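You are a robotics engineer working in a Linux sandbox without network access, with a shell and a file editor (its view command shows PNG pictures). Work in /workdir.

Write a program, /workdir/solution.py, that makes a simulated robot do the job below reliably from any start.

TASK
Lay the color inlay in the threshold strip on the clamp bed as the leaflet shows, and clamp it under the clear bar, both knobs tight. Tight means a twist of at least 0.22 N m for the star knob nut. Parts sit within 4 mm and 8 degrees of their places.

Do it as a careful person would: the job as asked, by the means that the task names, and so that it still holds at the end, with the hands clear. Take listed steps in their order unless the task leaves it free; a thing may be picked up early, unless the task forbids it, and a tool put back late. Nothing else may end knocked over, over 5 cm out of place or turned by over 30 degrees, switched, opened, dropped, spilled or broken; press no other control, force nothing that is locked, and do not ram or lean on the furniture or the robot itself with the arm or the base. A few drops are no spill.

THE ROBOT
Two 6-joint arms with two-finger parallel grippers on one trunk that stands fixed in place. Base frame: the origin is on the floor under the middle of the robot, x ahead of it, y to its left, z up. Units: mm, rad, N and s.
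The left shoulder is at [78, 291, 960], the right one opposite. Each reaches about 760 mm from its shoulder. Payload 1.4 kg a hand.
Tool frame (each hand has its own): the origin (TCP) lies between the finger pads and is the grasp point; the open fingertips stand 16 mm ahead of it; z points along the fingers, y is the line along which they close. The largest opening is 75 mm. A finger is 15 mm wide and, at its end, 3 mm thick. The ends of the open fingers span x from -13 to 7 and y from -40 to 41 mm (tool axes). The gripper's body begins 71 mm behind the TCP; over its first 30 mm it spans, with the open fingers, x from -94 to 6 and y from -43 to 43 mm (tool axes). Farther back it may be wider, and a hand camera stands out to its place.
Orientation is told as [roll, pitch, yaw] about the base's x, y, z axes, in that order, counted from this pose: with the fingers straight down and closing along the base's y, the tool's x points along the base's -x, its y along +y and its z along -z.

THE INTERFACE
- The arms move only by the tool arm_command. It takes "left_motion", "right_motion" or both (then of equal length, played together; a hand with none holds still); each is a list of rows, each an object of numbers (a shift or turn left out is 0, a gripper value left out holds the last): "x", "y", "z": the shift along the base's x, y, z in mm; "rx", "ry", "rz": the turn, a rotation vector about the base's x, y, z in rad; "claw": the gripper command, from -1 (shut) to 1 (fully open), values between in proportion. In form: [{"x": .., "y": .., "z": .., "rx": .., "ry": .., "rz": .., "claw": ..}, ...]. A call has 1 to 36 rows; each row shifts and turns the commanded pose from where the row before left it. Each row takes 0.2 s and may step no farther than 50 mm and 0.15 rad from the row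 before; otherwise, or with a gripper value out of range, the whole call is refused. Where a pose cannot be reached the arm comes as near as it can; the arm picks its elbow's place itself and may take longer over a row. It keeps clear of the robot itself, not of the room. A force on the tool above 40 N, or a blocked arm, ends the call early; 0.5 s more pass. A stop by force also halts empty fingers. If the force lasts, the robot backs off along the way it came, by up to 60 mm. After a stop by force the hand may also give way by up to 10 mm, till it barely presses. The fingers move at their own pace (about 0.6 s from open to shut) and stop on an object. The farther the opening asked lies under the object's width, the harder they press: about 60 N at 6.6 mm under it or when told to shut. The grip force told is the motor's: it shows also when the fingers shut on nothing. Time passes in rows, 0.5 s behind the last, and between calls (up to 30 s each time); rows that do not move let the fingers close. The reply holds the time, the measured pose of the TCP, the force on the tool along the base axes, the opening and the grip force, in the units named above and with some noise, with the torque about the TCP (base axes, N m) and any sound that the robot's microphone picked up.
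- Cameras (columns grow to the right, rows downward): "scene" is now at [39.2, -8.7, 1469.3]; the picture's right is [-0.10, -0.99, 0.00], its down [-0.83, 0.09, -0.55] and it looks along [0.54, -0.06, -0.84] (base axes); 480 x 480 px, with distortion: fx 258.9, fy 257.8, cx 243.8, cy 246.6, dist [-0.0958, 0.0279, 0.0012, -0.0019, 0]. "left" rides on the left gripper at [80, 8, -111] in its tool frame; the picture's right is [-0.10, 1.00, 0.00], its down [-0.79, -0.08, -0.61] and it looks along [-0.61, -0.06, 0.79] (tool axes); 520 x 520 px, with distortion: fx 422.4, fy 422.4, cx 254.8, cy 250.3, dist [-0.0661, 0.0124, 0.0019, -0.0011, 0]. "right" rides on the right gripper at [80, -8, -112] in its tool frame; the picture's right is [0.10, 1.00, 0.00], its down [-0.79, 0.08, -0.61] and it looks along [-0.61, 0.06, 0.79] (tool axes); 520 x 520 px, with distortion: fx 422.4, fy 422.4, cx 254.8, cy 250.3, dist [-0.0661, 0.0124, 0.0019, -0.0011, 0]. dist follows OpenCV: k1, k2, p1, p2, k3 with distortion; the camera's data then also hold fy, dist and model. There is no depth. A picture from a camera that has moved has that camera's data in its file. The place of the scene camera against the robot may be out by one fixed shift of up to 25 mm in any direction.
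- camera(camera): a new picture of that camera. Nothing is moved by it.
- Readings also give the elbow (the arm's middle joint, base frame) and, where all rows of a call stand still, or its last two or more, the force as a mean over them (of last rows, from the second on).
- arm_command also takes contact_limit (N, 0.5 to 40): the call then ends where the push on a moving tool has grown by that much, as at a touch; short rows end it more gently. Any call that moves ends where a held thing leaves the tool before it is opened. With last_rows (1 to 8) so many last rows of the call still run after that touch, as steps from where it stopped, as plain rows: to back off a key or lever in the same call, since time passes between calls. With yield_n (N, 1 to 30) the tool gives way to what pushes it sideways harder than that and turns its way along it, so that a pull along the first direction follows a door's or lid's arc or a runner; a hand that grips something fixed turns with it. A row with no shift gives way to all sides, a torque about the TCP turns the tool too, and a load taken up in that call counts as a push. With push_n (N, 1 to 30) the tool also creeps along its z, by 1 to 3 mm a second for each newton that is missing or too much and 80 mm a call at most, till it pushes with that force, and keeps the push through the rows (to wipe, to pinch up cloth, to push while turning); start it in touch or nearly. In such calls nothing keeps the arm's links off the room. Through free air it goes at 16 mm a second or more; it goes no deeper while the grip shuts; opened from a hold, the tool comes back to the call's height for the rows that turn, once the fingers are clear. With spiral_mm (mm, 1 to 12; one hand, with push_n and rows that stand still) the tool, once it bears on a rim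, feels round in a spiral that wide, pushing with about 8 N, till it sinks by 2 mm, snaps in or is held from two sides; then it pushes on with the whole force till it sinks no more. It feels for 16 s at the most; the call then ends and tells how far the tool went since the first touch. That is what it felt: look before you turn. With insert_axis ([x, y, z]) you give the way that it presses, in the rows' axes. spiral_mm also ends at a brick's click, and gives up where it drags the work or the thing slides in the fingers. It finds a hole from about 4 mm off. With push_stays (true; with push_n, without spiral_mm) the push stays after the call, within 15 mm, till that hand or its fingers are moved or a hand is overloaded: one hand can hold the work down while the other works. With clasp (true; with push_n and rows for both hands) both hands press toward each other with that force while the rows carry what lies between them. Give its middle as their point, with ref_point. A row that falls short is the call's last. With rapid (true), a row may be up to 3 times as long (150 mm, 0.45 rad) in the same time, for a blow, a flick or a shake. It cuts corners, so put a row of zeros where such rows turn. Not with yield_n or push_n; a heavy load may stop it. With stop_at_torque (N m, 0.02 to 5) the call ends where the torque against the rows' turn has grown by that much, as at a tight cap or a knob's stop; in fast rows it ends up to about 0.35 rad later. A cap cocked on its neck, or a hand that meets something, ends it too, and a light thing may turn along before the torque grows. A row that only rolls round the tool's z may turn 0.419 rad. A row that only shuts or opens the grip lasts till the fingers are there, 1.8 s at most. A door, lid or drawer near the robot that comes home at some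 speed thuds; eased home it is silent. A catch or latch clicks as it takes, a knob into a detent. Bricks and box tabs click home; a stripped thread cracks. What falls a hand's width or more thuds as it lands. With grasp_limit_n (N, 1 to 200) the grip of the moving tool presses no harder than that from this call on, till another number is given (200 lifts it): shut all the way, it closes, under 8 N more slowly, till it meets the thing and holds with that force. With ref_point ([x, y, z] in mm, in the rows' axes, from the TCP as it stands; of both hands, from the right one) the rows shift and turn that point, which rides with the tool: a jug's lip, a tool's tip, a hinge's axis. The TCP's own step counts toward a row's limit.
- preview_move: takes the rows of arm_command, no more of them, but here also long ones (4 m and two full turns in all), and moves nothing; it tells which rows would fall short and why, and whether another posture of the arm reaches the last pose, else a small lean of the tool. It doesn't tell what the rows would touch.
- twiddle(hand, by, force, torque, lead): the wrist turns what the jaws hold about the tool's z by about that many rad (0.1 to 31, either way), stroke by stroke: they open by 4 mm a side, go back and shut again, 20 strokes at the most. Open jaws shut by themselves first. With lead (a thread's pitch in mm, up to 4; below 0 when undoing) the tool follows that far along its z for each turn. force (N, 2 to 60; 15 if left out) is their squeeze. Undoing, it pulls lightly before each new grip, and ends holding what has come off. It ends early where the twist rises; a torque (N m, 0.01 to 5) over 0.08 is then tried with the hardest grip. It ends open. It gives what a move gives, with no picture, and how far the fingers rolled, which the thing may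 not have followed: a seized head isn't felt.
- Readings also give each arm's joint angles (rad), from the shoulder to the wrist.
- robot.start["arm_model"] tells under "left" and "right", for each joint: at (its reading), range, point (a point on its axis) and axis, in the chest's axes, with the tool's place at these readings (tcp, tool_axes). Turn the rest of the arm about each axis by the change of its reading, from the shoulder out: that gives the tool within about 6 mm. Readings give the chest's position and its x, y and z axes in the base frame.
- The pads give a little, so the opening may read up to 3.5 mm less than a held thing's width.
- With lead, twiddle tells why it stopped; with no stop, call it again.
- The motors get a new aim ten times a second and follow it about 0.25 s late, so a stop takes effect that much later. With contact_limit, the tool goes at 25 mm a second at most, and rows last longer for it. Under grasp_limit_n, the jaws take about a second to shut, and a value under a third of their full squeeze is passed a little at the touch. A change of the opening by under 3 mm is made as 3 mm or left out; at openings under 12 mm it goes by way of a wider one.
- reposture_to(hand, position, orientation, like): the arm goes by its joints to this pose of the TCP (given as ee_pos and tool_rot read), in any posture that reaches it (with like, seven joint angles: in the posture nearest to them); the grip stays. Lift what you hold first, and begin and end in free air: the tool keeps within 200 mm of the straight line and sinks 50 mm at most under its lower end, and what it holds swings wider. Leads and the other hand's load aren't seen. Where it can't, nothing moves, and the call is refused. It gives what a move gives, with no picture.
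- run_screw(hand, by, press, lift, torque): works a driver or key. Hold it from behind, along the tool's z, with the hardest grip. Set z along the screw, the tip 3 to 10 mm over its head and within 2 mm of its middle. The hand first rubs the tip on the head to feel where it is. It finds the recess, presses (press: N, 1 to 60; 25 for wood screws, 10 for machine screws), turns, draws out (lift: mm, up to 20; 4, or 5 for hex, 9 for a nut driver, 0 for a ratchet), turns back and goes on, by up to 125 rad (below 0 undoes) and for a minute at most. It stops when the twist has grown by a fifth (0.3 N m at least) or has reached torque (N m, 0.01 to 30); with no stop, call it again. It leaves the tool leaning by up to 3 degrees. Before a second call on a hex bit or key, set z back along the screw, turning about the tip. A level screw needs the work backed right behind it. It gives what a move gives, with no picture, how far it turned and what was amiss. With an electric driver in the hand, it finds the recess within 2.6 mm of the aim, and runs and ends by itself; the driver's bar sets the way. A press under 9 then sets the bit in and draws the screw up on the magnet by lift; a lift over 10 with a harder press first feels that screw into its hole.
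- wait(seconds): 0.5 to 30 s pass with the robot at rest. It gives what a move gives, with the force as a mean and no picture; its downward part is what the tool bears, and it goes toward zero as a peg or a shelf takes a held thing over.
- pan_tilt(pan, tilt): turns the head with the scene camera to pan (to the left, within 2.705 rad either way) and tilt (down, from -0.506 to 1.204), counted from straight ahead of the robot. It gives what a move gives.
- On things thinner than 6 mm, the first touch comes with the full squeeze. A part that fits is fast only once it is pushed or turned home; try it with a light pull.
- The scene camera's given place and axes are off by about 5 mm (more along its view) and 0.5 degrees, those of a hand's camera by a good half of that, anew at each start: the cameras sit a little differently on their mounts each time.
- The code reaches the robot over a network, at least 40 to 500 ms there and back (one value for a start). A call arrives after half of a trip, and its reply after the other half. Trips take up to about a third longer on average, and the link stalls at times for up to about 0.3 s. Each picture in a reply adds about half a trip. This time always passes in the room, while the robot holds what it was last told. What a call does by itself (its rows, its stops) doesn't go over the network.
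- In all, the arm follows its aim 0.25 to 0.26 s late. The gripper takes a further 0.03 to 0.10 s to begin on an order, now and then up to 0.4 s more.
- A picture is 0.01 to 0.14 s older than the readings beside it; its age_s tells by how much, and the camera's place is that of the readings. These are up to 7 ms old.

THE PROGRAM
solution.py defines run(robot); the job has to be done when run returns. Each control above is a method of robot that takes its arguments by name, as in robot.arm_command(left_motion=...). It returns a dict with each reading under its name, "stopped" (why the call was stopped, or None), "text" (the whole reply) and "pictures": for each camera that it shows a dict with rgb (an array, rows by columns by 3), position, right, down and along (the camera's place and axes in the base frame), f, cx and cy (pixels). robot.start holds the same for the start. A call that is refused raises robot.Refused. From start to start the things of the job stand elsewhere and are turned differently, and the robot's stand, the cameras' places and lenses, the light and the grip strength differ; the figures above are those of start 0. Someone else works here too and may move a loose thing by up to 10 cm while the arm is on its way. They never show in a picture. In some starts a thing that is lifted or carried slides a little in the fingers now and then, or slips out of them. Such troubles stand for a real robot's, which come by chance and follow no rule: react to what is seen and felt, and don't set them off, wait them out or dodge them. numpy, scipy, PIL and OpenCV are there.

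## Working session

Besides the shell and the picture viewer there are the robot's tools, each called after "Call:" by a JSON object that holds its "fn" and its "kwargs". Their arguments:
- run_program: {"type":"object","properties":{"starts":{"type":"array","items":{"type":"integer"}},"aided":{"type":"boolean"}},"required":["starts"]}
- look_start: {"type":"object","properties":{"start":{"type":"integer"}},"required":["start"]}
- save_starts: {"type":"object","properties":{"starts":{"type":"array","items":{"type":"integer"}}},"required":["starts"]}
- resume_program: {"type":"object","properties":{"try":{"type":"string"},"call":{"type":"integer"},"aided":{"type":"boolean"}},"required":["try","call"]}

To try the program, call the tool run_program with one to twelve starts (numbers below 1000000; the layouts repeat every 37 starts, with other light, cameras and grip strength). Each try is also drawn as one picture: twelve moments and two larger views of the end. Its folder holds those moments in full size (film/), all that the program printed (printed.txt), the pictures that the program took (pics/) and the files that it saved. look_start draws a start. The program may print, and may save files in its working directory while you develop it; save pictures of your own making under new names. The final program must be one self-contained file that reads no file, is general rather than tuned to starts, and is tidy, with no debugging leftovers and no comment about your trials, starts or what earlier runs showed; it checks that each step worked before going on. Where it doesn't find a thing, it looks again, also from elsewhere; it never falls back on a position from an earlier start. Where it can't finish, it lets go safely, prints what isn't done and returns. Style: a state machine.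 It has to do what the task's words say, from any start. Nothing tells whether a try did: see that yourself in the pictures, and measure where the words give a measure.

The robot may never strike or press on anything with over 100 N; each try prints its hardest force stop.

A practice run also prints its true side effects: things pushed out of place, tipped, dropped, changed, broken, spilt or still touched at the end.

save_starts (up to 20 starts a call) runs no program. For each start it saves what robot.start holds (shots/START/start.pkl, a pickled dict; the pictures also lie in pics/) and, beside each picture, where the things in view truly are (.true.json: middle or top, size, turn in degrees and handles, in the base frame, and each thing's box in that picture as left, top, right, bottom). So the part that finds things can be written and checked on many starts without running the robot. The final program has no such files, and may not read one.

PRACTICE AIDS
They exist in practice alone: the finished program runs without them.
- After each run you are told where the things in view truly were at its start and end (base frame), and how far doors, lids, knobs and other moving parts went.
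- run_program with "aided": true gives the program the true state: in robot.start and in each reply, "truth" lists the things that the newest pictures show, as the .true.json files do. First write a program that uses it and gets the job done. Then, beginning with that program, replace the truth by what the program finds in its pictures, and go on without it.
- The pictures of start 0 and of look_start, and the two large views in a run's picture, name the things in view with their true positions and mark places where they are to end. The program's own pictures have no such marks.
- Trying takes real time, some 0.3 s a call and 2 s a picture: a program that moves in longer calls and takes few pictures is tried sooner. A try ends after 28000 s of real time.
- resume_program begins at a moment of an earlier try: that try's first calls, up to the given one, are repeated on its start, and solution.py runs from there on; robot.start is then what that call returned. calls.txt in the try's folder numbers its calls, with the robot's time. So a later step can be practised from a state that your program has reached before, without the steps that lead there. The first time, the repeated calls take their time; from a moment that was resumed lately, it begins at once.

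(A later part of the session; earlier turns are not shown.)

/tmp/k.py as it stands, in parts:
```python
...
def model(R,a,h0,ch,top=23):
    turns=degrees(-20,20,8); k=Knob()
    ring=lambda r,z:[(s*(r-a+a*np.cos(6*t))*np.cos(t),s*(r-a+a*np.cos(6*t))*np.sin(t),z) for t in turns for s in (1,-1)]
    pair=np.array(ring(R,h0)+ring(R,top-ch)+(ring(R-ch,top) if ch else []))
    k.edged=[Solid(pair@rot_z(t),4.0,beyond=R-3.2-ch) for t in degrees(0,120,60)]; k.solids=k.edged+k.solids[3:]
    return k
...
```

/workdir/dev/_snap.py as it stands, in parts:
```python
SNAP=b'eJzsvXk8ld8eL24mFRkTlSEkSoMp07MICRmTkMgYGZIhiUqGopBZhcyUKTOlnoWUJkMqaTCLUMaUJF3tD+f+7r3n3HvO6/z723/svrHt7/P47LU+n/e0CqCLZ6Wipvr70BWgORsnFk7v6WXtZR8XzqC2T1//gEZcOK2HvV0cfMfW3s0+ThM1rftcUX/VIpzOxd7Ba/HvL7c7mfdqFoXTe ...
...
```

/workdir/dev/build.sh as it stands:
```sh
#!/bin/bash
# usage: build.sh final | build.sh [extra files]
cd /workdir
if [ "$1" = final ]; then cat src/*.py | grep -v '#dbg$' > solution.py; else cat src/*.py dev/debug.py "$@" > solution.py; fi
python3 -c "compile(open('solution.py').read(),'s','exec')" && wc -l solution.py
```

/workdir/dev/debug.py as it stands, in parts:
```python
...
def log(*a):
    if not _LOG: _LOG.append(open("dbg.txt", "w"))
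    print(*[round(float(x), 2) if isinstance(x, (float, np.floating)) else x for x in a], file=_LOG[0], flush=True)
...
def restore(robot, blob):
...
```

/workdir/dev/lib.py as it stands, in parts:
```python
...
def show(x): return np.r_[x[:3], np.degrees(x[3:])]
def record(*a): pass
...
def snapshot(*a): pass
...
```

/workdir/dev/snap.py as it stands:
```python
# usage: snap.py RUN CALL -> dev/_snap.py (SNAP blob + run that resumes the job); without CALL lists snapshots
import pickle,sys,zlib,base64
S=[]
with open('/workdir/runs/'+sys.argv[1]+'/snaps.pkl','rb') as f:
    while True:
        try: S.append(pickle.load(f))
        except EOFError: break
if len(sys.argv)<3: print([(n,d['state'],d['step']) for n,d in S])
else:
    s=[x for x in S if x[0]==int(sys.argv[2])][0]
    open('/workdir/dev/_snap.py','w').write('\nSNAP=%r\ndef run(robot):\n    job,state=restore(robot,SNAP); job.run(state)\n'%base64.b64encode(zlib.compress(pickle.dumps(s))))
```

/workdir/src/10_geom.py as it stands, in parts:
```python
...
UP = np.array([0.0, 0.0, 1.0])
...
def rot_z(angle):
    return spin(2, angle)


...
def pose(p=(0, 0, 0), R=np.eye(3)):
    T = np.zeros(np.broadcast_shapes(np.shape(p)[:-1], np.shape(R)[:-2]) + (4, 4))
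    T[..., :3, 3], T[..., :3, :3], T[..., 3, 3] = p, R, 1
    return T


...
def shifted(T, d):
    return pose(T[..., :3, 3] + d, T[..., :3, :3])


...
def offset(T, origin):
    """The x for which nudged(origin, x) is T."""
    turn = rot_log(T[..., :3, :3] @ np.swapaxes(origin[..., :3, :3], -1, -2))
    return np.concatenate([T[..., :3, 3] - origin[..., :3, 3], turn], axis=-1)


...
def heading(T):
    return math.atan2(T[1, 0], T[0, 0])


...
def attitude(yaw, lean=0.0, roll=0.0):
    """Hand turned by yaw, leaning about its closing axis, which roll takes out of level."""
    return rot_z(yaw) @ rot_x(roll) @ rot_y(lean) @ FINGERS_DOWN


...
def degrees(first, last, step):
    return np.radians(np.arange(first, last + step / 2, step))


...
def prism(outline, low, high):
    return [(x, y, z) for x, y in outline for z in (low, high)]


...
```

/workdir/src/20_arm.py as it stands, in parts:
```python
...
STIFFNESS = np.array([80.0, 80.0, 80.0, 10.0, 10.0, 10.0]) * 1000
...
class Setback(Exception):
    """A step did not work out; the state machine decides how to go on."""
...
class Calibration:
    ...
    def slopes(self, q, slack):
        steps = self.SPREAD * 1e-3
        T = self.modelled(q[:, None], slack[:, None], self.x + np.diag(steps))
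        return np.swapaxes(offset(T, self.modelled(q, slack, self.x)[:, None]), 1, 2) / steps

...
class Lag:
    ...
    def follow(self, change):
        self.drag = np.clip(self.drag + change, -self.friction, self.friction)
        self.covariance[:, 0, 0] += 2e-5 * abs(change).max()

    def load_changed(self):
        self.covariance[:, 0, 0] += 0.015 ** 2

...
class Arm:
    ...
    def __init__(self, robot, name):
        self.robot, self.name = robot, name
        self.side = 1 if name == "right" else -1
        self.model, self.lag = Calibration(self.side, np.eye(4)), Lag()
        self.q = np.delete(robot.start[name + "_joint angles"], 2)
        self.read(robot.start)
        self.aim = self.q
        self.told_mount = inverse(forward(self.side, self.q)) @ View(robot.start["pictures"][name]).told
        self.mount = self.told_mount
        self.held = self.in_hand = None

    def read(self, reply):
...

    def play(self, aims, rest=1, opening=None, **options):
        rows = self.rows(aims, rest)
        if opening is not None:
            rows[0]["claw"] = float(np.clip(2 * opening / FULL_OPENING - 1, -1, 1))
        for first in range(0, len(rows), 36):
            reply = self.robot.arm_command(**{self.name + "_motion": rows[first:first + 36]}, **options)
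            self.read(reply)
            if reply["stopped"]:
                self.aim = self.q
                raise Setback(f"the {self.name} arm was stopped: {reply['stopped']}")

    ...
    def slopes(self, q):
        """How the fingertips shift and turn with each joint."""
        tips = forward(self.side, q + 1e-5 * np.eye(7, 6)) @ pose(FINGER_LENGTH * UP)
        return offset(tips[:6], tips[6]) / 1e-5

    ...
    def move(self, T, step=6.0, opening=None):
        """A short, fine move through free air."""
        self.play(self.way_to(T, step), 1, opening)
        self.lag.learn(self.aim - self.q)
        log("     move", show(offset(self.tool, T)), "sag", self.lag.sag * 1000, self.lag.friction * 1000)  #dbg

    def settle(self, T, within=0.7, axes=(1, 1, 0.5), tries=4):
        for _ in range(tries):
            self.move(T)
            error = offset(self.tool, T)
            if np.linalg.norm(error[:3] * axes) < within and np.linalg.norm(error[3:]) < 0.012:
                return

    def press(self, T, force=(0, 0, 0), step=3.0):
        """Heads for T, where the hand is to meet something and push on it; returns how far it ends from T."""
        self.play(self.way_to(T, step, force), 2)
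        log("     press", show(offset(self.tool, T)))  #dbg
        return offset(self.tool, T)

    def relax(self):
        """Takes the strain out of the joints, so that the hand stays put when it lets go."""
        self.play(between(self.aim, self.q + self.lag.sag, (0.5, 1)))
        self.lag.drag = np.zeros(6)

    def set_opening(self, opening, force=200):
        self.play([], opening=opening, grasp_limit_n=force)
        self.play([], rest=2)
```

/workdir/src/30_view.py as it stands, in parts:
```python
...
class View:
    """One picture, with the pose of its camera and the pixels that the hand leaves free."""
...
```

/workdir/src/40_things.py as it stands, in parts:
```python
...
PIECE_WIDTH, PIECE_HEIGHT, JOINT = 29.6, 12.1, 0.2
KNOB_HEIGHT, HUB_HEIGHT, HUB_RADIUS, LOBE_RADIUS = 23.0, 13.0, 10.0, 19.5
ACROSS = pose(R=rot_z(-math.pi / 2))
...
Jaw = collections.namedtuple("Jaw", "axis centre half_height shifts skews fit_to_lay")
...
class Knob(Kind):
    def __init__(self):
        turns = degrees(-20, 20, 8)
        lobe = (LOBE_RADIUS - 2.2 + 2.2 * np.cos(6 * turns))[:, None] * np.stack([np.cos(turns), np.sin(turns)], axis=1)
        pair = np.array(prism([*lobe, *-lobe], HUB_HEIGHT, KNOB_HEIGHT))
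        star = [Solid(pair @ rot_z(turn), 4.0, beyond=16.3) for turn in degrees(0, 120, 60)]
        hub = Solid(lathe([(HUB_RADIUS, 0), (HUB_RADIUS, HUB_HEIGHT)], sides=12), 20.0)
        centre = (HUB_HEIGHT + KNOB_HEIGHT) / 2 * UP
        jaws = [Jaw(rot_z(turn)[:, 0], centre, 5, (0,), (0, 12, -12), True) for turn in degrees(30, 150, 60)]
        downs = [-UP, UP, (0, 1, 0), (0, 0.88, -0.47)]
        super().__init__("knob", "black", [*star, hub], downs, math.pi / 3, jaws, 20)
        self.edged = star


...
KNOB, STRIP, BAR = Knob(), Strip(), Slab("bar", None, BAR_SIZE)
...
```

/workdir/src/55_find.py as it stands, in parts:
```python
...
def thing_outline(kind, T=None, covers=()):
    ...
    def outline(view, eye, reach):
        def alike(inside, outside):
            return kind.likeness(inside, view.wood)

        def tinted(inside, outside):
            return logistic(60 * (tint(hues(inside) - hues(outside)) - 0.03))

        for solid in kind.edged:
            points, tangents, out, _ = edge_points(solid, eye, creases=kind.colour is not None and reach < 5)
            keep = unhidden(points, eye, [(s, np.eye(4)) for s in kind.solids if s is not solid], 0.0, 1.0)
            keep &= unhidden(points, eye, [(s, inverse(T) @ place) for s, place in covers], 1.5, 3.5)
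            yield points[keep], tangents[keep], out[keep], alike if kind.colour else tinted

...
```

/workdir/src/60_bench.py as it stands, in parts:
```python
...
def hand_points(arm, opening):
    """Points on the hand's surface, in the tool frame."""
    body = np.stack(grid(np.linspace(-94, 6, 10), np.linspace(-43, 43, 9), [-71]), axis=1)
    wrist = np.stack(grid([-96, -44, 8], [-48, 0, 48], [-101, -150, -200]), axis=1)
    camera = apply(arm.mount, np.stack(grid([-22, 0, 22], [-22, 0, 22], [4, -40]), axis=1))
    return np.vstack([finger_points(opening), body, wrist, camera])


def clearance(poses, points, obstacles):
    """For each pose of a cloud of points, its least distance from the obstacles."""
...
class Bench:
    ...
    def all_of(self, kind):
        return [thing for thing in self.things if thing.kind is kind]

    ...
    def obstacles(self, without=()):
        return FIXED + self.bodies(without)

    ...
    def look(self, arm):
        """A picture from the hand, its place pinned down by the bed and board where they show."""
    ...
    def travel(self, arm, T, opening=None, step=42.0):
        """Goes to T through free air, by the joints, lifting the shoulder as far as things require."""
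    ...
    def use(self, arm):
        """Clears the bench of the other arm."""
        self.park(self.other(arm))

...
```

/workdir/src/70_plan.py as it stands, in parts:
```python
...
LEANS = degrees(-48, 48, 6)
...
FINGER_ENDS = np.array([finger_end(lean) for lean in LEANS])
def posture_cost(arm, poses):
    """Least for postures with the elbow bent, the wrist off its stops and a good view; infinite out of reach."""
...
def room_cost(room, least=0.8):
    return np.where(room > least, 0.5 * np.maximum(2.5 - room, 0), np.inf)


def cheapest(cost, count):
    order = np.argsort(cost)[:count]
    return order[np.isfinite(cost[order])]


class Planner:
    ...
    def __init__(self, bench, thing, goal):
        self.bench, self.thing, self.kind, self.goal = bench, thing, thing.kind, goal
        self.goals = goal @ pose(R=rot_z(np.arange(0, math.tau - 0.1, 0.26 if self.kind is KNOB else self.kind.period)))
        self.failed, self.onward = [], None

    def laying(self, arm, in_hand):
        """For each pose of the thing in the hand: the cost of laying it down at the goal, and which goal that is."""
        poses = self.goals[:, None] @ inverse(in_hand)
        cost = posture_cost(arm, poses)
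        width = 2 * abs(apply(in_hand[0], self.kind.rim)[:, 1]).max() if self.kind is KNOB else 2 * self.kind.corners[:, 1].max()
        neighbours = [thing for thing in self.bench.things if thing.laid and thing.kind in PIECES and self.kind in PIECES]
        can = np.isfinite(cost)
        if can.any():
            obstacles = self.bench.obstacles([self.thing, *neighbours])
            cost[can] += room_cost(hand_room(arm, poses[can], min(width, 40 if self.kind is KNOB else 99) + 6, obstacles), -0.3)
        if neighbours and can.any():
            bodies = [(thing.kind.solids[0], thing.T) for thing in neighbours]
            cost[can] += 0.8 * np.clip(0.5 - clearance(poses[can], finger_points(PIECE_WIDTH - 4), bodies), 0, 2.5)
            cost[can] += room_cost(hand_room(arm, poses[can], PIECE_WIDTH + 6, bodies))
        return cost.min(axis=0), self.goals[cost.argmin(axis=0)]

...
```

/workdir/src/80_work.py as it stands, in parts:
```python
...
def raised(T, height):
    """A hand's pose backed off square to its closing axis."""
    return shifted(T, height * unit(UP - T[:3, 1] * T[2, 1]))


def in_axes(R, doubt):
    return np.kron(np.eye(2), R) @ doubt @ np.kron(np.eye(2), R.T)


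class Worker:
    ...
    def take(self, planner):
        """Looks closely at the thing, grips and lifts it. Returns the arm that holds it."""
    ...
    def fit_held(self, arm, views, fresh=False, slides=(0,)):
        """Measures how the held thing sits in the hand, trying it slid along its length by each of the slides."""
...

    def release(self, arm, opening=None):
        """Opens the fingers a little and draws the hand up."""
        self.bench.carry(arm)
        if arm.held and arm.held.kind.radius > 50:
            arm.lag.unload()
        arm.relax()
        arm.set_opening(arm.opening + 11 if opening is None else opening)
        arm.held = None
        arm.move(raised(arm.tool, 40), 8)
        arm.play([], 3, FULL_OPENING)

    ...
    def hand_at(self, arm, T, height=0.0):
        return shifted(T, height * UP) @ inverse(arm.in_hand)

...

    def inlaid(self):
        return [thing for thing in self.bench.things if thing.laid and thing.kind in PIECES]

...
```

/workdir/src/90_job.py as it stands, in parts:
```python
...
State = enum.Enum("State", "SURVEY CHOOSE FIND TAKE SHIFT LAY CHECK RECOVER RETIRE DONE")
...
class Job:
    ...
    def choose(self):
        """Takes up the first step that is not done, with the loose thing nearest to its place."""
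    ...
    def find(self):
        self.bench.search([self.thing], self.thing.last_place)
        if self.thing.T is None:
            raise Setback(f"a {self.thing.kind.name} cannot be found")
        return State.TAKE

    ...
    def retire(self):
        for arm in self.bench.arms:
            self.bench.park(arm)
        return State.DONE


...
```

View /tmp/m.png

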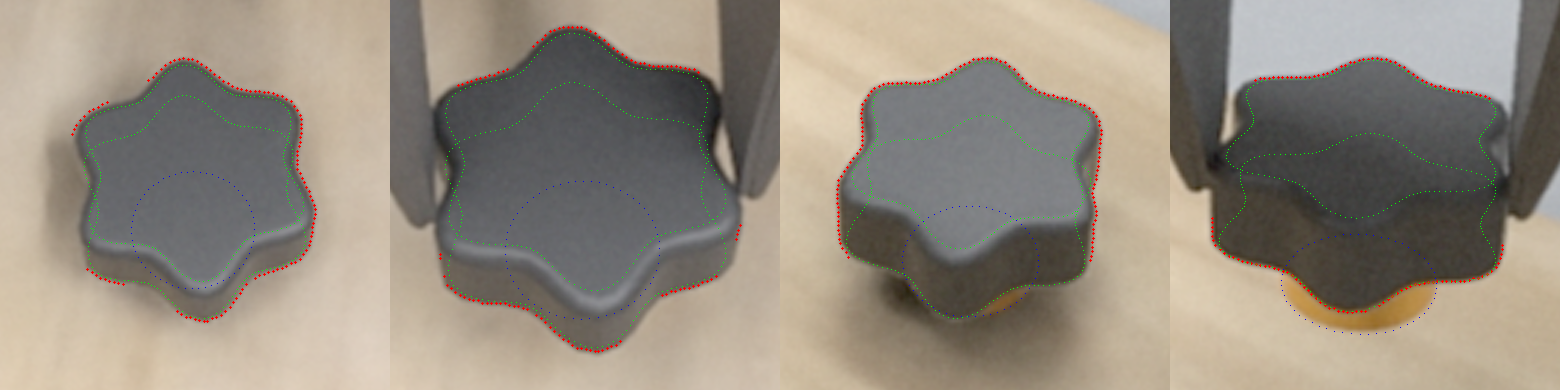

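```bash
cd /workdir && python3 - <<'E'
def sub(f,a,b,n=1):
    s=open(f).read(); assert a in s,(f,a); open(f,'w').write(s.replace(a,b) if n==0 else s.replace(a,b,n))
T='src/40_things.py'
sub(T,"KNOB_HEIGHT, HUB_HEIGHT, HUB_RADIUS, LOBE_RADIUS = 23.0, 13.0, 10.0, 19.5","KNOB_HEIGHT, HUB_HEIGHT, HUB_RADIUS, LOBE_RADIUS, PITCH = 23.0, 11.3, 9.7, 19.4, 1.25")
sub(T,"(LOBE_RADIUS - 2.2 + 2.2 * np.cos(6 * turns))","(LOBE_RADIUS - 1.9 + 1.9 * np.cos(6 * turns))")
sub(T,"prism([*lobe, *-lobe], HUB_HEIGHT, KNOB_HEIGHT)","prism([*lobe, *-lobe], HUB_HEIGHT, KNOB_HEIGHT - 1.1)")
sub(T,"(HUB_RADIUS, HUB_HEIGHT)], sides=12), 20.0)\n        centre = (HUB_HEIGHT + KNOB_HEIGHT) / 2 * UP\n        jaws = [Jaw(rot_z(turn)[:, 0], centre, 5,",
      "(HUB_RADIUS, KNOB_HEIGHT)], sides=12), 30.0)\n        jaws = [Jaw(rot_z(turn)[:, 0], (HUB_HEIGHT + 2) * UP, 6,")
sub('src/55_find.py',"creases=kind.colour is not None and reach < 5","creases=kind not in (BAR, KNOB) and reach < 5")
A='src/20_arm.py'
sub(A,'''    def play(self, aims, rest=1, opening=None, **options):
''','''    def play(self, aims, rest=1, opening=None, **options):
        """Returns whether the torque asked for has ended the move; any other stop is a setback."""
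''')
sub(A,'''                self.aim = self.q
                raise Setback(f"the {self.name} arm was stopped: {reply['stopped']}")
''','''                self.aim, self.lag.drag = self.q, np.zeros(6)
                self.lag.load_changed()
                if "stop_at_torque" in options and "torque" in reply["stopped"]:
                    return True
                raise Setback(f"the {self.name} arm was stopped: {reply['stopped']}")
        return False
''')
sub(A,'''    def relax(self):''','''    def follow(self, poses, force=(0, 0, 0), rest=1, **options):
        """Leads the tool through true poses, a row for each, pushing with a force all the way."""
        joints, reachable = self.model.joints(poses)
        if not reachable.all():
            raise Setback(f"the {self.name} arm does not reach there")
        drags = self.lag.friction * np.clip(np.gradient(joints, axis=0) / 0.002, -1, 1)
        pushes = [self.slopes(q)[:, :3] @ force / STIFFNESS for q in joints]
        return self.play(joints + self.lag.sag + drags + pushes, rest, **options)

    def relax(self):''')
P='src/70_plan.py'
sub(P,"0.26 if self.kind is KNOB else","math.radians(15) if self.kind is KNOB else")
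sub(P,'''        cost = posture_cost(arm, poses)
        width =''','''        cost = posture_cost(arm, poses)
        if self.kind is KNOB:
            cost = np.maximum(worst_within(cost, round(STROKE / math.radians(15))), posture_cost(arm, shifted(poses, HOVER * UP)))
        width =''')
sub(P,'''def cheapest(''','''def worst_within(cost, steps):
    """For costs round a circle, along the first axis: the greatest on the way clockwise from each."""
    return np.max([np.roll(cost, k, axis=0) for k in range(steps + 1)], axis=0)


def cheapest(''')
sub(P,'''STAGE = ''','''STROKE, HOVER = math.radians(120), 20.0
STAGE = ''')
W='src/80_work.py'
sub(W,'''    def inlaid(self):''','''    def start_knob(self, arm, goal):
        """Sets a knob on its stud and gives it one stroke, till a light pull shows that the thread has it."""
        bench, knob = self.bench, arm.held
        bench.travel(arm, self.hand_at(arm, goal, HOVER))
        for aside in [(0, 0), (0, 0), (2.5, 0), (-2.5, 0), (0, 2.5), (0, -2.5)]:
            aim = shifted(goal, (*aside, 0))
            arm.move(self.hand_at(arm, aim, 9))
            self.fit_held(arm, [bench.look(arm)])
            arm.settle(self.hand_at(arm, aim, 3))
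            if arm.press(self.hand_at(arm, aim, -1), -2 * UP)[2] > 5:
                raise Setback("something is in the way of the knob")
            arm.follow(self.hand_at(arm, screwed(aim, np.linspace(0, STROKE, 25)), -1), -2 * UP)
            T = arm.tool
            if arm.press(T, 3 * UP)[2] < 4:
                arm.press(T)
                self.release(arm, rise=HOVER)
                knob.T = screwed(goal, STROKE)
                return
            arm.follow(self.hand_at(arm, aim @ pose(R=rot_z(np.linspace(-STROKE, 0, 20))), 9))
        raise Setback("the knob does not take its thread")

    def inlaid(self):''')
sub(W,'''    def release(self, arm, opening=None):''','''    def release(self, arm, opening=None, rise=40):''')
sub(W,'''raised(arm.tool, 40), 8)''','''raised(arm.tool, rise), 8)''')
sub(W,'''def in_axes(''','''def screwed(T, angle):
    """A knob's pose after turning it down its thread by an angle, or by each of several."""
    return T @ pose(np.multiply.outer(angle, -UP * PITCH / math.tau), rot_z(-angle))


def in_axes(''')
open('src/85_screw.py','w').write('''

class Screw:
    """A knob on its stud, turned stroke by stroke by the hand that reaches round it best."""

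    OPENING, LIGHT_GRIP, HARD_GRIP = 52.0, 12, 45
    SNUG, FIRM = 0.2, 0.45
    RESERVE = math.radians(25)

    def __init__(self, bench, knob):
        self.bench, self.knob = bench, knob
        yaws, ways = degrees(0, 350, 10), []
        for arm in bench.arms:
            poses = np.swapaxes([self.hand(yaws, lean) for lean in range(len(LEANS))], 0, 1)
            cost = np.maximum(posture_cost(arm, poses), posture_cost(arm, shifted(poses, HOVER * UP)))
            cost += room_cost(clearance(poses, hand_points(arm, self.OPENING), bench.obstacles([knob])), 3)
            cost = worst_within(cost, round((STROKE + self.RESERVE) / yaws[1] + 0.3))
            yaw, lean = np.unravel_index(cost.argmin(), cost.shape)
            ways.append((cost.min(), arm, lean, yaws[yaw]))
        cost, self.arm, self.lean, self.first = min(ways, key=lambda way: way[0])
        log("screw", self.arm.name, cost, np.degrees(LEANS[self.lean]), np.degrees(self.first))  #dbg
        if not np.isfinite(cost):
            raise Setback("no hand reaches round the knob")
        self.last, self.yaw = self.first - STROKE - self.RESERVE - 0.05, self.first

    def hand(self, yaw, lean=None):
        lean = self.lean if lean is None else lean
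        return pose(self.knob.T[:3, 3] + HUB_HEIGHT * UP, rot_z(yaw)) @ pose(-FINGER_ENDS[lean], attitude(0, LEANS[lean]))

    def first_flat(self):
        """The first yaw of the hand's range at which the pads lie on the star's flats."""
        return self.first - (self.first - heading(self.knob.T)) % KNOB.period

    def approach(self):
        bench, arm, self.yaw = self.bench, self.arm, self.first_flat()
        bench.use(arm)
        bench.travel(arm, shifted(self.hand(self.yaw), HOVER * UP), self.OPENING)
        bench.look(arm)
        arm.settle(shifted(self.hand(self.yaw), 14 * UP), 1.5)
        arm.move(self.hand(self.yaw))

    def leave(self):
        self.arm.relax()
        self.arm.set_opening(self.OPENING)
        self.arm.move(shifted(self.hand(self.yaw), HOVER * UP))

    def grip(self, force):
        """Takes hold of the knob, further back if the hand has little of its range left."""
        if self.yaw < self.last + self.RESERVE + 0.1:
            self.arm.play([], 1, self.OPENING)
            self.arm.follow(self.hand(np.linspace(self.yaw, self.first_flat(), 22)))
            self.yaw = self.first_flat()
        self.arm.set_opening(0, force)
        if not 31 < self.arm.opening < 40:
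            raise Setback("the knob is not between the fingers")

    def twist(self, angle, pace, rest=1, **options):
        """Turns the gripped knob clockwise, pace being the angle of a row. Returns whether a torque stopped it."""
        yaws = np.linspace(self.yaw, self.yaw - angle, 2 + int(abs(angle) / pace))
        stopped = self.arm.follow(self.hand(yaws), -0.5 * UP, rest, **options)
        turned = -offset(self.arm.tool, self.hand(self.yaw))[5]
        self.knob.T, self.yaw = screwed(self.knob.T, turned), self.yaw - turned
        return stopped

    def run_down(self, angle, pace=0.09):
        """Turns the knob by the angle with a light grip. Returns whether it met resistance on the way."""
        end = self.knob.T[2, 3] - PITCH * angle / math.tau
        while (left := (self.knob.T[2, 3] - end) * math.tau / PITCH) > 0.1:
            self.grip(self.LIGHT_GRIP)
            stopped = self.twist(min(left, self.yaw - self.last - self.RESERVE), pace, stop_at_torque=self.SNUG)
            log("  stroke", stopped, self.knob.T[2, 3], np.degrees(self.yaw), self.arm.moment * 100, self.arm.opening)  #dbg
            if stopped or self.arm.moment[2] > self.SNUG:
                return True
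        return False
''')
E
cat > dev/t_knob2.py <<'E'

def truthk(arm,b):
    r=b.robot.camera(camera=arm.name); record(View(r["pictures"][arm.name]),"scene")
    return [(t["centre"],t["yaw"],t["tilt"]) for t in r.get("truth",[]) if ("knob" in t["name"] or "bar" in t["name"]) and t["centre"][2]>790]
def steps(s,most,n=16,d=1.5):
    arm=s.arm; arm.play([],3); log("rest",arm.moment*100,truthk(arm,s.bench))
    arm.set_opening(0,45); y0=s.yaw; T=arm.tool; log("hard",arm.moment*100,arm.opening)
    for k in range(1,n):
        arm.follow(s.hand(y0-np.radians([k*d-d,k*d])),rest=3)
        log("  a",k*d,show(offset(arm.tool,T))[5],"M",arm.moment*100,arm.opening)
        if arm.moment[2]>most: break
    t=-offset(arm.tool,T)[5]; s.knob.T=screwed(s.knob.T,t); s.yaw-=t
    log("done",truthk(arm,s.bench))
def run(robot):
    job,state=restore(robot,SNAP); b=job.bench; S=[]
    for i in range(2):
        job.choose(); job.find(); st=job.take(); assert st is State.LAY
        job.worker.start_knob(job.arm,job.planner.laying(job.arm,job.arm.in_hand[None])[1][0])
        job.thing.laid=True; job.done[job.step]=job.thing
        s=Screw(b,job.thing); S.append(s); s.approach(); s.run_down(4.5*math.tau); log("down",truthk(s.arm,b)); s.leave()
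    job.step=None; snapshot(job,State.CHOOSE)
    for s in (S[1],S[0],S[1],S[0]):
        s.approach()
        if s.run_down(1.5*math.tau,0.05): steps(s,0.45)
        s.leave()
    job.retire()
E
dev/build.sh dev/_snap.py dev/t_knob2.py
```

```text
2232 solution.py
```

Call:
{"fn": "resume_program", "kwargs": {"try": "019_start5", "call": 544, "aided": true}}

```text
start 5: the program ran to its end; ended at 1977 s after 258 calls; force stops 0; side effects: none; picture: runs/024_start5/film.png
truly, at the start (base frame, mm): grooved threshold strip middle [338.0, 91.0, 757.0], turned 90.0 degrees; blue inlay piece middle [428.0, 342.0, 758.0], turned -26.0 degrees; blue inlay piece middle [574.0, -265.0, 758.0], turned -108.0 degrees; brown inlay piece middle [446.0, -298.0, 758.0], turned -145.0 degrees; brown inlay piece middle [509.0, -241.0, 758.0], turned -178.0 degrees; green inlay piece middle [381.0, -132.0, 758.0], turned 78.0 degrees; green inlay piece middle [609.0, 323.0, 758.0], turned 34.0 degrees; pink inlay piece middle [535.0, 474.0, 758.0], turned -86.0 degrees; pink inlay piece middle [471.0, 485.0, 756.0], turned -110.0 degrees; black inlay piece middle [510.0, 303.0, 758.0], turned 70.0 degrees; black inlay piece middle [330.0, -362.0, 746.0], turned 77.0 degrees; clear pressure bar middle [617.0, 80.0, 758.0], turned -90.0 degrees; star knob nut middle [544.0, 409.0, 763.0], turned 45.0 degrees; star knob nut middle [590.0, -197.0, 763.0], turned 148.0 degrees; folded crew t-shirt middle [521.0, -709.0, 769.0], turned -89.0 degrees; folded crew t-shirt middle [538.0, -704.0, 749.0], turned -91.0 degrees
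truly, at the end (base frame, mm): grooved threshold strip middle [516.0, 80.0, 778.0], turned 90.0 degrees; blue inlay piece middle [516.0, 93.0, 787.0], turned -94.0 degrees; blue inlay piece middle [516.0, 68.0, 787.0], turned 90.0 degrees; brown inlay piece middle [516.0, 43.0, 787.0], turned -89.0 degrees; brown inlay piece middle [517.0, 118.0, 787.0], turned 90.0 degrees; green inlay piece middle [517.0, 19.0, 787.0], turned -90.0 degrees; green inlay piece middle [516.0, 142.0, 787.0], turned 90.0 degrees; pink inlay piece middle [517.0, 165.0, 787.0], turned -90.0 degrees; pink inlay piece middle [516.0, -5.0, 787.0], turned 90.0 degrees; black inlay piece middle [517.0, 186.0, 787.0], turned 90.0 degrees; black inlay piece middle [516.0, -25.0, 787.0], turned -90.0 degrees; clear pressure bar middle [516.0, 80.0, 799.0], turned -90.0 degrees; star knob nut middle [517.0, 232.0, 821.0], turned -138.0 degrees; star knob nut middle [516.0, -72.0, 818.0], turned -48.0 degrees; folded crew t-shirt middle [521.0, -709.0, 769.0], turned -89.0 degrees; folded crew t-shirt middle [538.0, -704.0, 749.0], turned -91.0 degrees
```

```bash
cd /workdir && d=$(ls -d runs/* | tail -1); echo $d; cut -c1-170 $d/dbg.txt | grep -v -E "  move|^look|at grip|found|closed|hover|stroke False 5[5-9]"
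```

```text
runs/024_start5
plan knob left 0.04 True y106 l-6 r0 [ 25.9 327.6  30.6] 46.58
plan knob left 0.05 True y105 l-6 r0 [ 28.1 328.4  30.6] 46.58
     press [ 0.5 -0.2  1.7  0.2 -0.3  0.2]
     press [ 1.1  0.2 -0.2  0.1 -0.2  0.1]
  held 0.88 22 moved [-0.1 -2.3  0.3 -1.2  0.8 -0.6] opening 34.4
  held 0.8 20 moved [ 0.  -0.1  0.   0.3  0.2  0.1] opening 34.4
     press [ 0.2  0.6  0.5  0.2  0.2 -0.2]
     press [ 0.3  0.9  1.  -0.1 -0.1 -0. ]
     press [ 0.1  0.9 -0.  -0.  -0.   0. ]
screw left 0.01 -6.0 40.0
   STOPPED stopped in row 20 (left hand): the torque grew by the amount asked; the commanded pose is now the measured one
  stroke True 59.29 -51.3 [ 5.  9. -4.] 34.4
down [([516.0, 81.0, 799.0], -90.0, 0), ([517.0, 232.0, 823.0], 68.0, 0)]
plan knob right 2.64 True y29 l-24 r0 [  67.8 -280.5   31.1] 46.58
plan knob right 2.52 True y28 l-24 r0 [  68.7 -280.1   31.1] 46.58
     press [-1.6 -0.1 -1.4  0.1  0.2 -0. ]
     press [-2.7 -0.7 -2.5 -0.1  0.5 -0. ]
  held 0.91 20 moved [-0.4  0.6 -0.2  0.7 -0.4 -0.1] opening 34.4
  held 0.9 19 moved [ 0.  -0.1 -0.   0.3  0.   0. ] opening 34.4
     press [-0.5  0.1  0.5  0.   0.  -0. ]
     press [ 0.9 -0.6  1.3 -0.   0.  -0. ]
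     press [ 0.4  0.1  0.9 -0.   0.1 -0.1]
screw right 4.24 -42.0 100.0
   STOPPED stopped in row 7 (right hand): the torque grew by the amount asked; the commanded pose is now the measured one
  stroke True 58.2 70.37 [16. 23. -8.] 34.4
down [([516.0, 81.0, 799.0], -90.0, 0), ([517.0, 232.0, 823.0], 69.0, 0), ([517.0, -72.0, 821.0], -50.0, 0)]
   STOPPED stopped in row 36 (left hand): the torque grew by the amount asked; the commanded pose is now the measured one
  stroke True 58.64 -59.27 [  5. -16.  -1.] 34.4
rest [  4. -12.   0.] [([516.0, 81.0, 799.0], -90.0, 0), ([517.0, 232.0, 822.0], -119.0, 0), ([516.0, -72.0, 820.0], 131.0, 0)]
hard [ 4. -8.  0.] 34.1
  a 1.5 -1.11 M [-1. 39.  9.] 34.1
  a 3.0 -2.49 M [-4.  2.  8.] 34.1
  a 4.5 -3.74 M [-18. -10.   2.] 34.1
  a 6.0 -5.49 M [-12.  31.   2.] 34.1
  a 7.5 -6.8 M [-7.  0.  7.] 34.1
  a 9.0 -8.13 M [-9. -6.  3.] 34.1
  a 10.5 -9.74 M [-16. -28.   2.] 34.1
  a 12.0 -11.62 M [-2. -1.  5.] 34.1
  a 13.5 -12.82 M [-20. -21.   3.] 34.1
  a 15.0 -14.71 M [-5. 42.  7.] 34.1
  a 16.5 -15.83 M [-11.  11.   5.] 34.1
  a 18.0 -17.38 M [-3.  2.  4.] 34.1
  a 19.5 -18.93 M [-8. -6.  5.] 34.1
  a 21.0 -20.23 M [  1. -52.   4.] 34.1
  a 22.5 -21.4 M [-13. -52.   0.] 34.1
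done [([516.0, 81.0, 799.0], -90.0, 0), ([517.0, 232.0, 822.0], -141.0, 0), ([516.0, -72.0, 820.0], 131.0, 0)]
  stroke False 54.75 -22.35 [ 29. -19.   4.] 34.4
  stroke False 54.45 11.53 [-15. -12.   6.] 34.4
   STOPPED stopped in row 36 (left hand): the torque grew by the amount asked; the commanded pose is now the measured one
  stroke True 57.4 -55.38 [ 0. -5. -6.] 34.4
rest [ 1. -5. -2.] [([516.0, 80.0, 799.0], -90.0, 0), ([517.0, 232.0, 821.0], -116.0, 0), ([516.0, -72.0, 818.0], -48.0, 0)]
hard [ 2. -5. -3.] 34.1
  a 1.5 -1.32 M [ -2. -16.   6.] 34.1
  a 3.0 -2.58 M [-11. -14.   6.] 34.1
  a 4.5 -4.11 M [ -5. -10.  -1.] 34.1
  a 6.0 -5.27 M [  7. -29.   5.] 34.1
  a 7.5 -6.87 M [ -5. -33.   4.] 34.1
  a 9.0 -8.75 M [-3. -3.  6.] 34.1
  a 10.5 -10.08 M [ 15. -33.   2.] 34.1
  a 12.0 -11.82 M [ 8. 15.  9.] 34.1
  a 13.5 -13.14 M [-3. -2.  3.] 34.1
  a 15.0 -14.87 M [ -5. -27.   5.] 34.1
  a 16.5 -16.02 M [ 17. -54.   2.] 34.1
  a 18.0 -17.65 M [ 0.  5. 10.] 34.1
  a 19.5 -19.25 M [ 5. 18.  4.] 34.1
  a 21.0 -20.63 M [-4. -3.  2.] 34.1
  a 22.5 -22.39 M [  5. -19.   7.] 34.1
done [([516.0, 80.0, 799.0], -90.0, 0), ([517.0, 232.0, 821.0], -138.0, 0), ([516.0, -72.0, 818.0], -48.0, 0)]
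```

```bash
cd /workdir && python3 - <<'E'
def sub(f,a,b,n=1):
    s=open(f).read(); assert a in s,(f,a); open(f,'w').write(s.replace(a,b) if n==0 else s.replace(a,b,n))
A='src/20_arm.py'
sub(A,'''        """Returns whether the torque asked for has ended the move; any other stop is a setback."""
''','')
sub(A,'''                if "stop_at_torque" in options and "torque" in reply["stopped"]:
                    return True
''','')
sub(A,'''{reply['stopped']}")
        return False
''','''{reply['stopped']}")
''')
sub(A,"rest=1, **options):\n        \"\"\"Leads","rest=1):\n        \"\"\"Leads")
sub(A,"return self.play(joints + self.lag.sag + drags + pushes, rest, **options)","self.play(joints + self.lag.sag + drags + pushes, rest)")
s=open('src/85_screw.py').read()
s=s[:s.index("    def twist(")]+'''    def twist(self, angle):
        """Turns the gripped knob clockwise. Returns the torque with which it then resists."""
        yaws = np.linspace(self.yaw, self.yaw - angle, 2 + int(abs(angle) / 0.1))
        self.arm.follow(self.hand(yaws), -0.5 * UP, 2)
        self.knob.T, self.yaw = screwed(self.knob.T, angle), yaws[-1]
        log("  twist", self.knob.T[2, 3], np.degrees(self.yaw), show(offset(self.arm.tool, self.hand(self.yaw)))[5], self.arm.moment * 100, self.arm.opening)  #dbg
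        return self.arm.moment[2]

    def run_down(self, angle, step, torque):
        """Turns the knob by the angle, step by step. Returns whether it met the torque on the way."""
        self.grip(self.LIGHT_GRIP)
        while angle > 0.01:
            if self.yaw < self.last + self.RESERVE + 0.1:
                self.grip(self.LIGHT_GRIP)
            turn = min(angle, step, self.yaw - self.last - self.RESERVE)
            angle -= turn
            if self.twist(turn) > torque:
                return True
        return False
'''
open('src/85_screw.py','w').write(s)
s=open('dev/t_knob2.py').read()
s=s.replace("s.run_down(4.5*math.tau)","s.run_down(4.5*math.tau,9,0.25)")
s=s[:s.index("    for s in (S[1]")]+'''    for s in (S[1],S[0],S[1],S[0]):
        s.approach()
        if s.run_down(1.7*math.tau,np.radians(6),0.22):
            log("snug",truthk(s.arm,b))
            for i in range(4): s.twist(np.radians(2)); log("   ",truthk(s.arm,b)[1:])
            s.twist(np.radians(-9)); log("back",truthk(s.arm,b)[1:])
        s.leave()
    job.retire()
'''
open('dev/t_knob2.py','w').write(s)
E
dev/build.sh dev/_snap.py dev/t_knob2.py
```

```text
2232 solution.py
```

Call:
{"fn": "resume_program", "kwargs": {"try": "019_start5", "call": 544, "aided": true}}

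```text
start 5: the program ran to its end; ended at 2190 s after 395 calls; force stops 0; side effects: none; picture: runs/025_start5/film.png
truly, at the start (base frame, mm): grooved threshold strip middle [338.0, 91.0, 757.0], turned 90.0 degrees; blue inlay piece middle [428.0, 342.0, 758.0], turned -26.0 degrees; blue inlay piece middle [574.0, -265.0, 758.0], turned -108.0 degrees; brown inlay piece middle [446.0, -298.0, 758.0], turned -145.0 degrees; brown inlay piece middle [509.0, -241.0, 758.0], turned -178.0 degrees; green inlay piece middle [381.0, -132.0, 758.0], turned 78.0 degrees; green inlay piece middle [609.0, 323.0, 758.0], turned 34.0 degrees; pink inlay piece middle [535.0, 474.0, 758.0], turned -86.0 degrees; pink inlay piece middle [471.0, 485.0, 756.0], turned -110.0 degrees; black inlay piece middle [510.0, 303.0, 758.0], turned 70.0 degrees; black inlay piece middle [330.0, -362.0, 746.0], turned 77.0 degrees; clear pressure bar middle [617.0, 80.0, 758.0], turned -90.0 degrees; star knob nut middle [544.0, 409.0, 763.0], turned 45.0 degrees; star knob nut middle [590.0, -197.0, 763.0], turned 148.0 degrees; folded crew t-shirt middle [521.0, -709.0, 769.0], turned -89.0 degrees; folded crew t-shirt middle [538.0, -704.0, 749.0], turned -91.0 degrees
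truly, at the end (base frame, mm): grooved threshold strip middle [516.0, 80.0, 778.0], turned 90.0 degrees; blue inlay piece middle [516.0, 93.0, 787.0], turned -93.0 degrees; blue inlay piece middle [516.0, 68.0, 787.0], turned 90.0 degrees; brown inlay piece middle [516.0, 44.0, 787.0], turned -89.0 degrees; brown inlay piece middle [516.0, 118.0, 787.0], turned 90.0 degrees; green inlay piece middle [517.0, 19.0, 787.0], turned -90.0 degrees; green inlay piece middle [516.0, 142.0, 787.0], turned 90.0 degrees; pink inlay piece middle [516.0, 165.0, 787.0], turned -90.0 degrees; pink inlay piece middle [517.0, -4.0, 787.0], turned 90.0 degrees; black inlay piece middle [516.0, 186.0, 787.0], turned 90.0 degrees; black inlay piece middle [516.0, -25.0, 787.0], turned -90.0 degrees; clear pressure bar middle [517.0, 81.0, 799.0], turned -90.0 degrees; star knob nut middle [517.0, 232.0, 817.0], turned 18.0 degrees; star knob nut middle [516.0, -72.0, 816.0], turned -111.0 degrees; folded crew t-shirt middle [521.0, -709.0, 769.0], turned -89.0 degrees; folded crew t-shirt middle [538.0, -704.0, 749.0], turned -91.0 degrees
```

```bash
cd /workdir; d=$(ls -d runs/* | tail -1); echo $d; grep -v -E "  move|^look|at grip|found|closed|hover|press|held|^plan" $d/dbg.txt | cut -c1-150 | grep -B5 -A10 -E "snug|SOUND" | head -120; grep -E "^down|^screw" $d/dbg.txt; grep twist $d/dbg.txt | awk -F'[][]' '{split($2,a," "); print a[3]}' | sort -n | uniq -c | tr '\n' ';'
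```

```text
runs/025_start5
  twist 53.03 36.0 1.05 [-6. -2. 14.] 34.4
  twist 53.01 30.0 1.52 [-2.  3. 13.] 34.4
  twist 52.99 24.0 1.47 [ 3. -8. 20.] 34.4
  twist 52.97 18.0 1.7 [ 2. -7. 14.] 34.4
  twist 52.95 12.0 2.12 [ 4.  0. 23.] 34.4
snug [([517.0, 81.0, 799.0], -90.0, 0), ([517.0, 232.0, 817.0], 62.0, 0), ([517.0, -72.0, 816.0], -103.0, 0)]
  twist 52.94 10.0 2.15 [-5.  0. 26.] 34.7
    [([517.0, 232.0, 817.0], 62.0, 0), ([517.0, -72.0, 816.0], -105.0, 0)]
  twist 52.93 8.0 2.11 [-8.  1. 25.] 34.7
    [([517.0, 232.0, 817.0], 62.0, 0), ([517.0, -72.0, 816.0], -107.0, 0)]
  twist 52.92 6.0 2.25 [-16.   7.  24.] 34.7
    [([517.0, 232.0, 817.0], 62.0, 0), ([517.0, -72.0, 816.0], -108.0, 0)]
  twist 52.92 4.0 2.57 [-14.   3.  24.] 34.7
    [([517.0, 232.0, 817.0], 62.0, 0), ([516.0, -72.0, 816.0], -110.0, 0)]
  twist 52.95 13.0 -1.14 [  2.   2. -13.] 34.1
back [([517.0, 232.0, 817.0], 62.0, 0), ([516.0, -72.0, 816.0], -109.0, 0)]
--
  twist 54.22 -12.0 0.76 [ 4. -7. 10.] 34.7
  twist 54.2 -18.0 1.08 [-4.  7.  9.] 34.7
  twist 54.18 -24.0 0.87 [ 10. -16.  10.] 34.7
  twist 54.15 -30.0 1.01 [ 5. -1. 10.] 34.7
  twist 54.13 -36.0 1.66 [ 24. -14.  24.] 34.7
snug [([517.0, 81.0, 799.0], -90.0, 0), ([517.0, 232.0, 817.0], 28.0, 0), ([516.0, -72.0, 816.0], -109.0, 0)]
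  twist 54.13 -38.0 1.51 [ 3. -5. 12.] 34.7
    [([517.0, 232.0, 817.0], 26.0, 0), ([516.0, -72.0, 816.0], -109.0, 0)]
  twist 54.12 -40.0 1.4 [ 3. -7. 13.] 34.7
    [([517.0, 232.0, 817.0], 24.0, 0), ([516.0, -72.0, 816.0], -109.0, 0)]
  twist 54.11 -42.0 1.51 [ 11. -28.  14.] 34.7
    [([517.0, 232.0, 817.0], 22.0, 0), ([516.0, -72.0, 816.0], -109.0, 0)]
  twist 54.11 -44.0 1.81 [  6. -26.  16.] 34.7
    [([517.0, 232.0, 817.0], 21.0, 0), ([516.0, -72.0, 816.0], -109.0, 0)]
  twist 54.14 -35.0 -1.87 [-17.  16. -10.] 34.7
back [([517.0, 232.0, 817.0], 23.0, 0), ([516.0, -72.0, 816.0], -109.0, 0)]
  twist 52.93 67.0 1.47 [12. 16. 31.] 34.7
snug [([517.0, 81.0, 799.0], -90.0, 0), ([517.0, 232.0, 817.0], 23.0, 0), ([516.0, -72.0, 816.0], -109.0, 0)]
  twist 52.92 65.0 1.75 [-6. -9. 27.] 35.3
    [([517.0, 232.0, 817.0], 23.0, 0), ([516.0, -72.0, 816.0], -110.0, 0)]
  twist 52.91 63.0 1.92 [-6. -4. 21.] 35.6
    [([517.0, 232.0, 817.0], 23.0, 0), ([516.0, -72.0, 816.0], -110.0, 0)]
  twist 52.91 61.0 1.87 [-1.  9. 30.] 35.6
    [([517.0, 232.0, 817.0], 23.0, 0), ([516.0, -72.0, 816.0], -110.0, 0)]
  twist 52.9 59.0 2.09 [-5.  3. 27.] 35.6
    [([517.0, 232.0, 817.0], 23.0, 0), ([516.0, -72.0, 816.0], -111.0, 0)]
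  twist 52.93 68.0 -0.77 [15. 12. -1.] 35.0
back [([517.0, 232.0, 817.0], 23.0, 0), ([516.0, -72.0, 816.0], -111.0, 0)]
  twist 54.12 19.0 1.82 [ 16. -10.  26.] 34.4
snug [([517.0, 81.0, 799.0], -90.0, 0), ([517.0, 232.0, 817.0], 20.0, 0), ([516.0, -72.0, 816.0], -111.0, 0)]
  twist 54.11 17.0 1.75 [-1. -3. 18.] 34.4
    [([517.0, 232.0, 817.0], 19.0, 0), ([516.0, -72.0, 816.0], -111.0, 0)]
  twist 54.1 15.0 1.99 [-7. -2. 21.] 34.4
    [([517.0, 232.0, 817.0], 17.0, 0), ([516.0, -72.0, 816.0], -111.0, 0)]
  twist 54.1 13.0 1.84 [ 4. -3. 19.] 34.4
    [([517.0, 232.0, 817.0], 15.0, 0), ([516.0, -72.0, 816.0], -111.0, 0)]
  twist 54.09 11.0 2.1 [-3.  0. 19.] 34.4
    [([517.0, 232.0, 817.0], 14.0, 0), ([516.0, -72.0, 816.0], -111.0, 0)]
  twist 54.12 20.0 -1.59 [  3.   8. -13.] 34.4
back [([517.0, 232.0, 817.0], 18.0, 0), ([516.0, -72.0, 816.0], -111.0, 0)]
screw left 0.01 -6.0 40.0
down [([516.0, 81.0, 799.0], -90.0, 0), ([517.0, 232.0, 817.0], 62.0, 0)]
screw right 4.24 -42.0 100.0
down [([516.0, 81.0, 799.0], -90.0, 0), ([517.0, 232.0, 817.0], 62.0, 0), ([517.0, -72.0, 818.0], -89.0, 0)]
      2 -13.;      1 -10.;      1 -1.;      1 0.;      7 1.;      9 2.;     10 3.;     10 4.;     16 5.;     19 6.;      6 7.;      1 8.;      4 9.;      3 10.;      5 12.;      3 13.;      3 14.;      1 16.;      1 18.;      2 19.;      1 20.;      2 21.;      1 23.;      3 24.;      1 25.;      2 26.;      2 27.;      1 30.;      1 31.;
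```

```bash
cd /workdir && python3 dev/snap.py 025_start5 && cat > dev/t_knob3.py <<'E'

def truthk(arm,b):
    r=b.robot.camera(camera=arm.name)
    return [(t["centre"][2],t["yaw"],t["tilt"]) for t in r.get("truth",[]) if ("knob" in t["name"] or "bar" in t["name"]) and t["centre"][2]>790]
def run(robot):
    job,state=restore(robot,SNAP); b=job.bench
    S=[Screw(b,k) for k in sorted(b.all_of(KNOB),key=lambda k:-k.T[1,3])]
    for s,force,torque in ((S[1],25,0.2),(S[0],25,0.42),(S[1],25,0.42),(S[0],200,2.2)):
        s.LIGHT_GRIP=force; s.approach(); log("visit",s.arm.name,force)
        s.run_down(1.7*math.tau,np.radians(15),torque); log("end",truthk(s.arm,b))
        s.leave()
E
n=$(python3 dev/snap.py 025_start5 | grep -o '[0-9]*' | head -1); python3 dev/snap.py 025_start5 $n; dev/build.sh dev/_snap.py dev/t_knob3.py; echo $n; sed -n "$((n-1)),$((n+2))p" runs/025_start5/calls.txt; head -3 runs/025_start5/calls.txt
```

```text
[(759, 'CHOOSE', None)]
2214 solution.py
759
758 1848.9 s arm_command
759 1851.4 s arm_command
760 1857.3 s arm_command
761 1857.8 s camera
1 1.9 s arm_command
2 4.5 s arm_command
3 4.9 s camera
```

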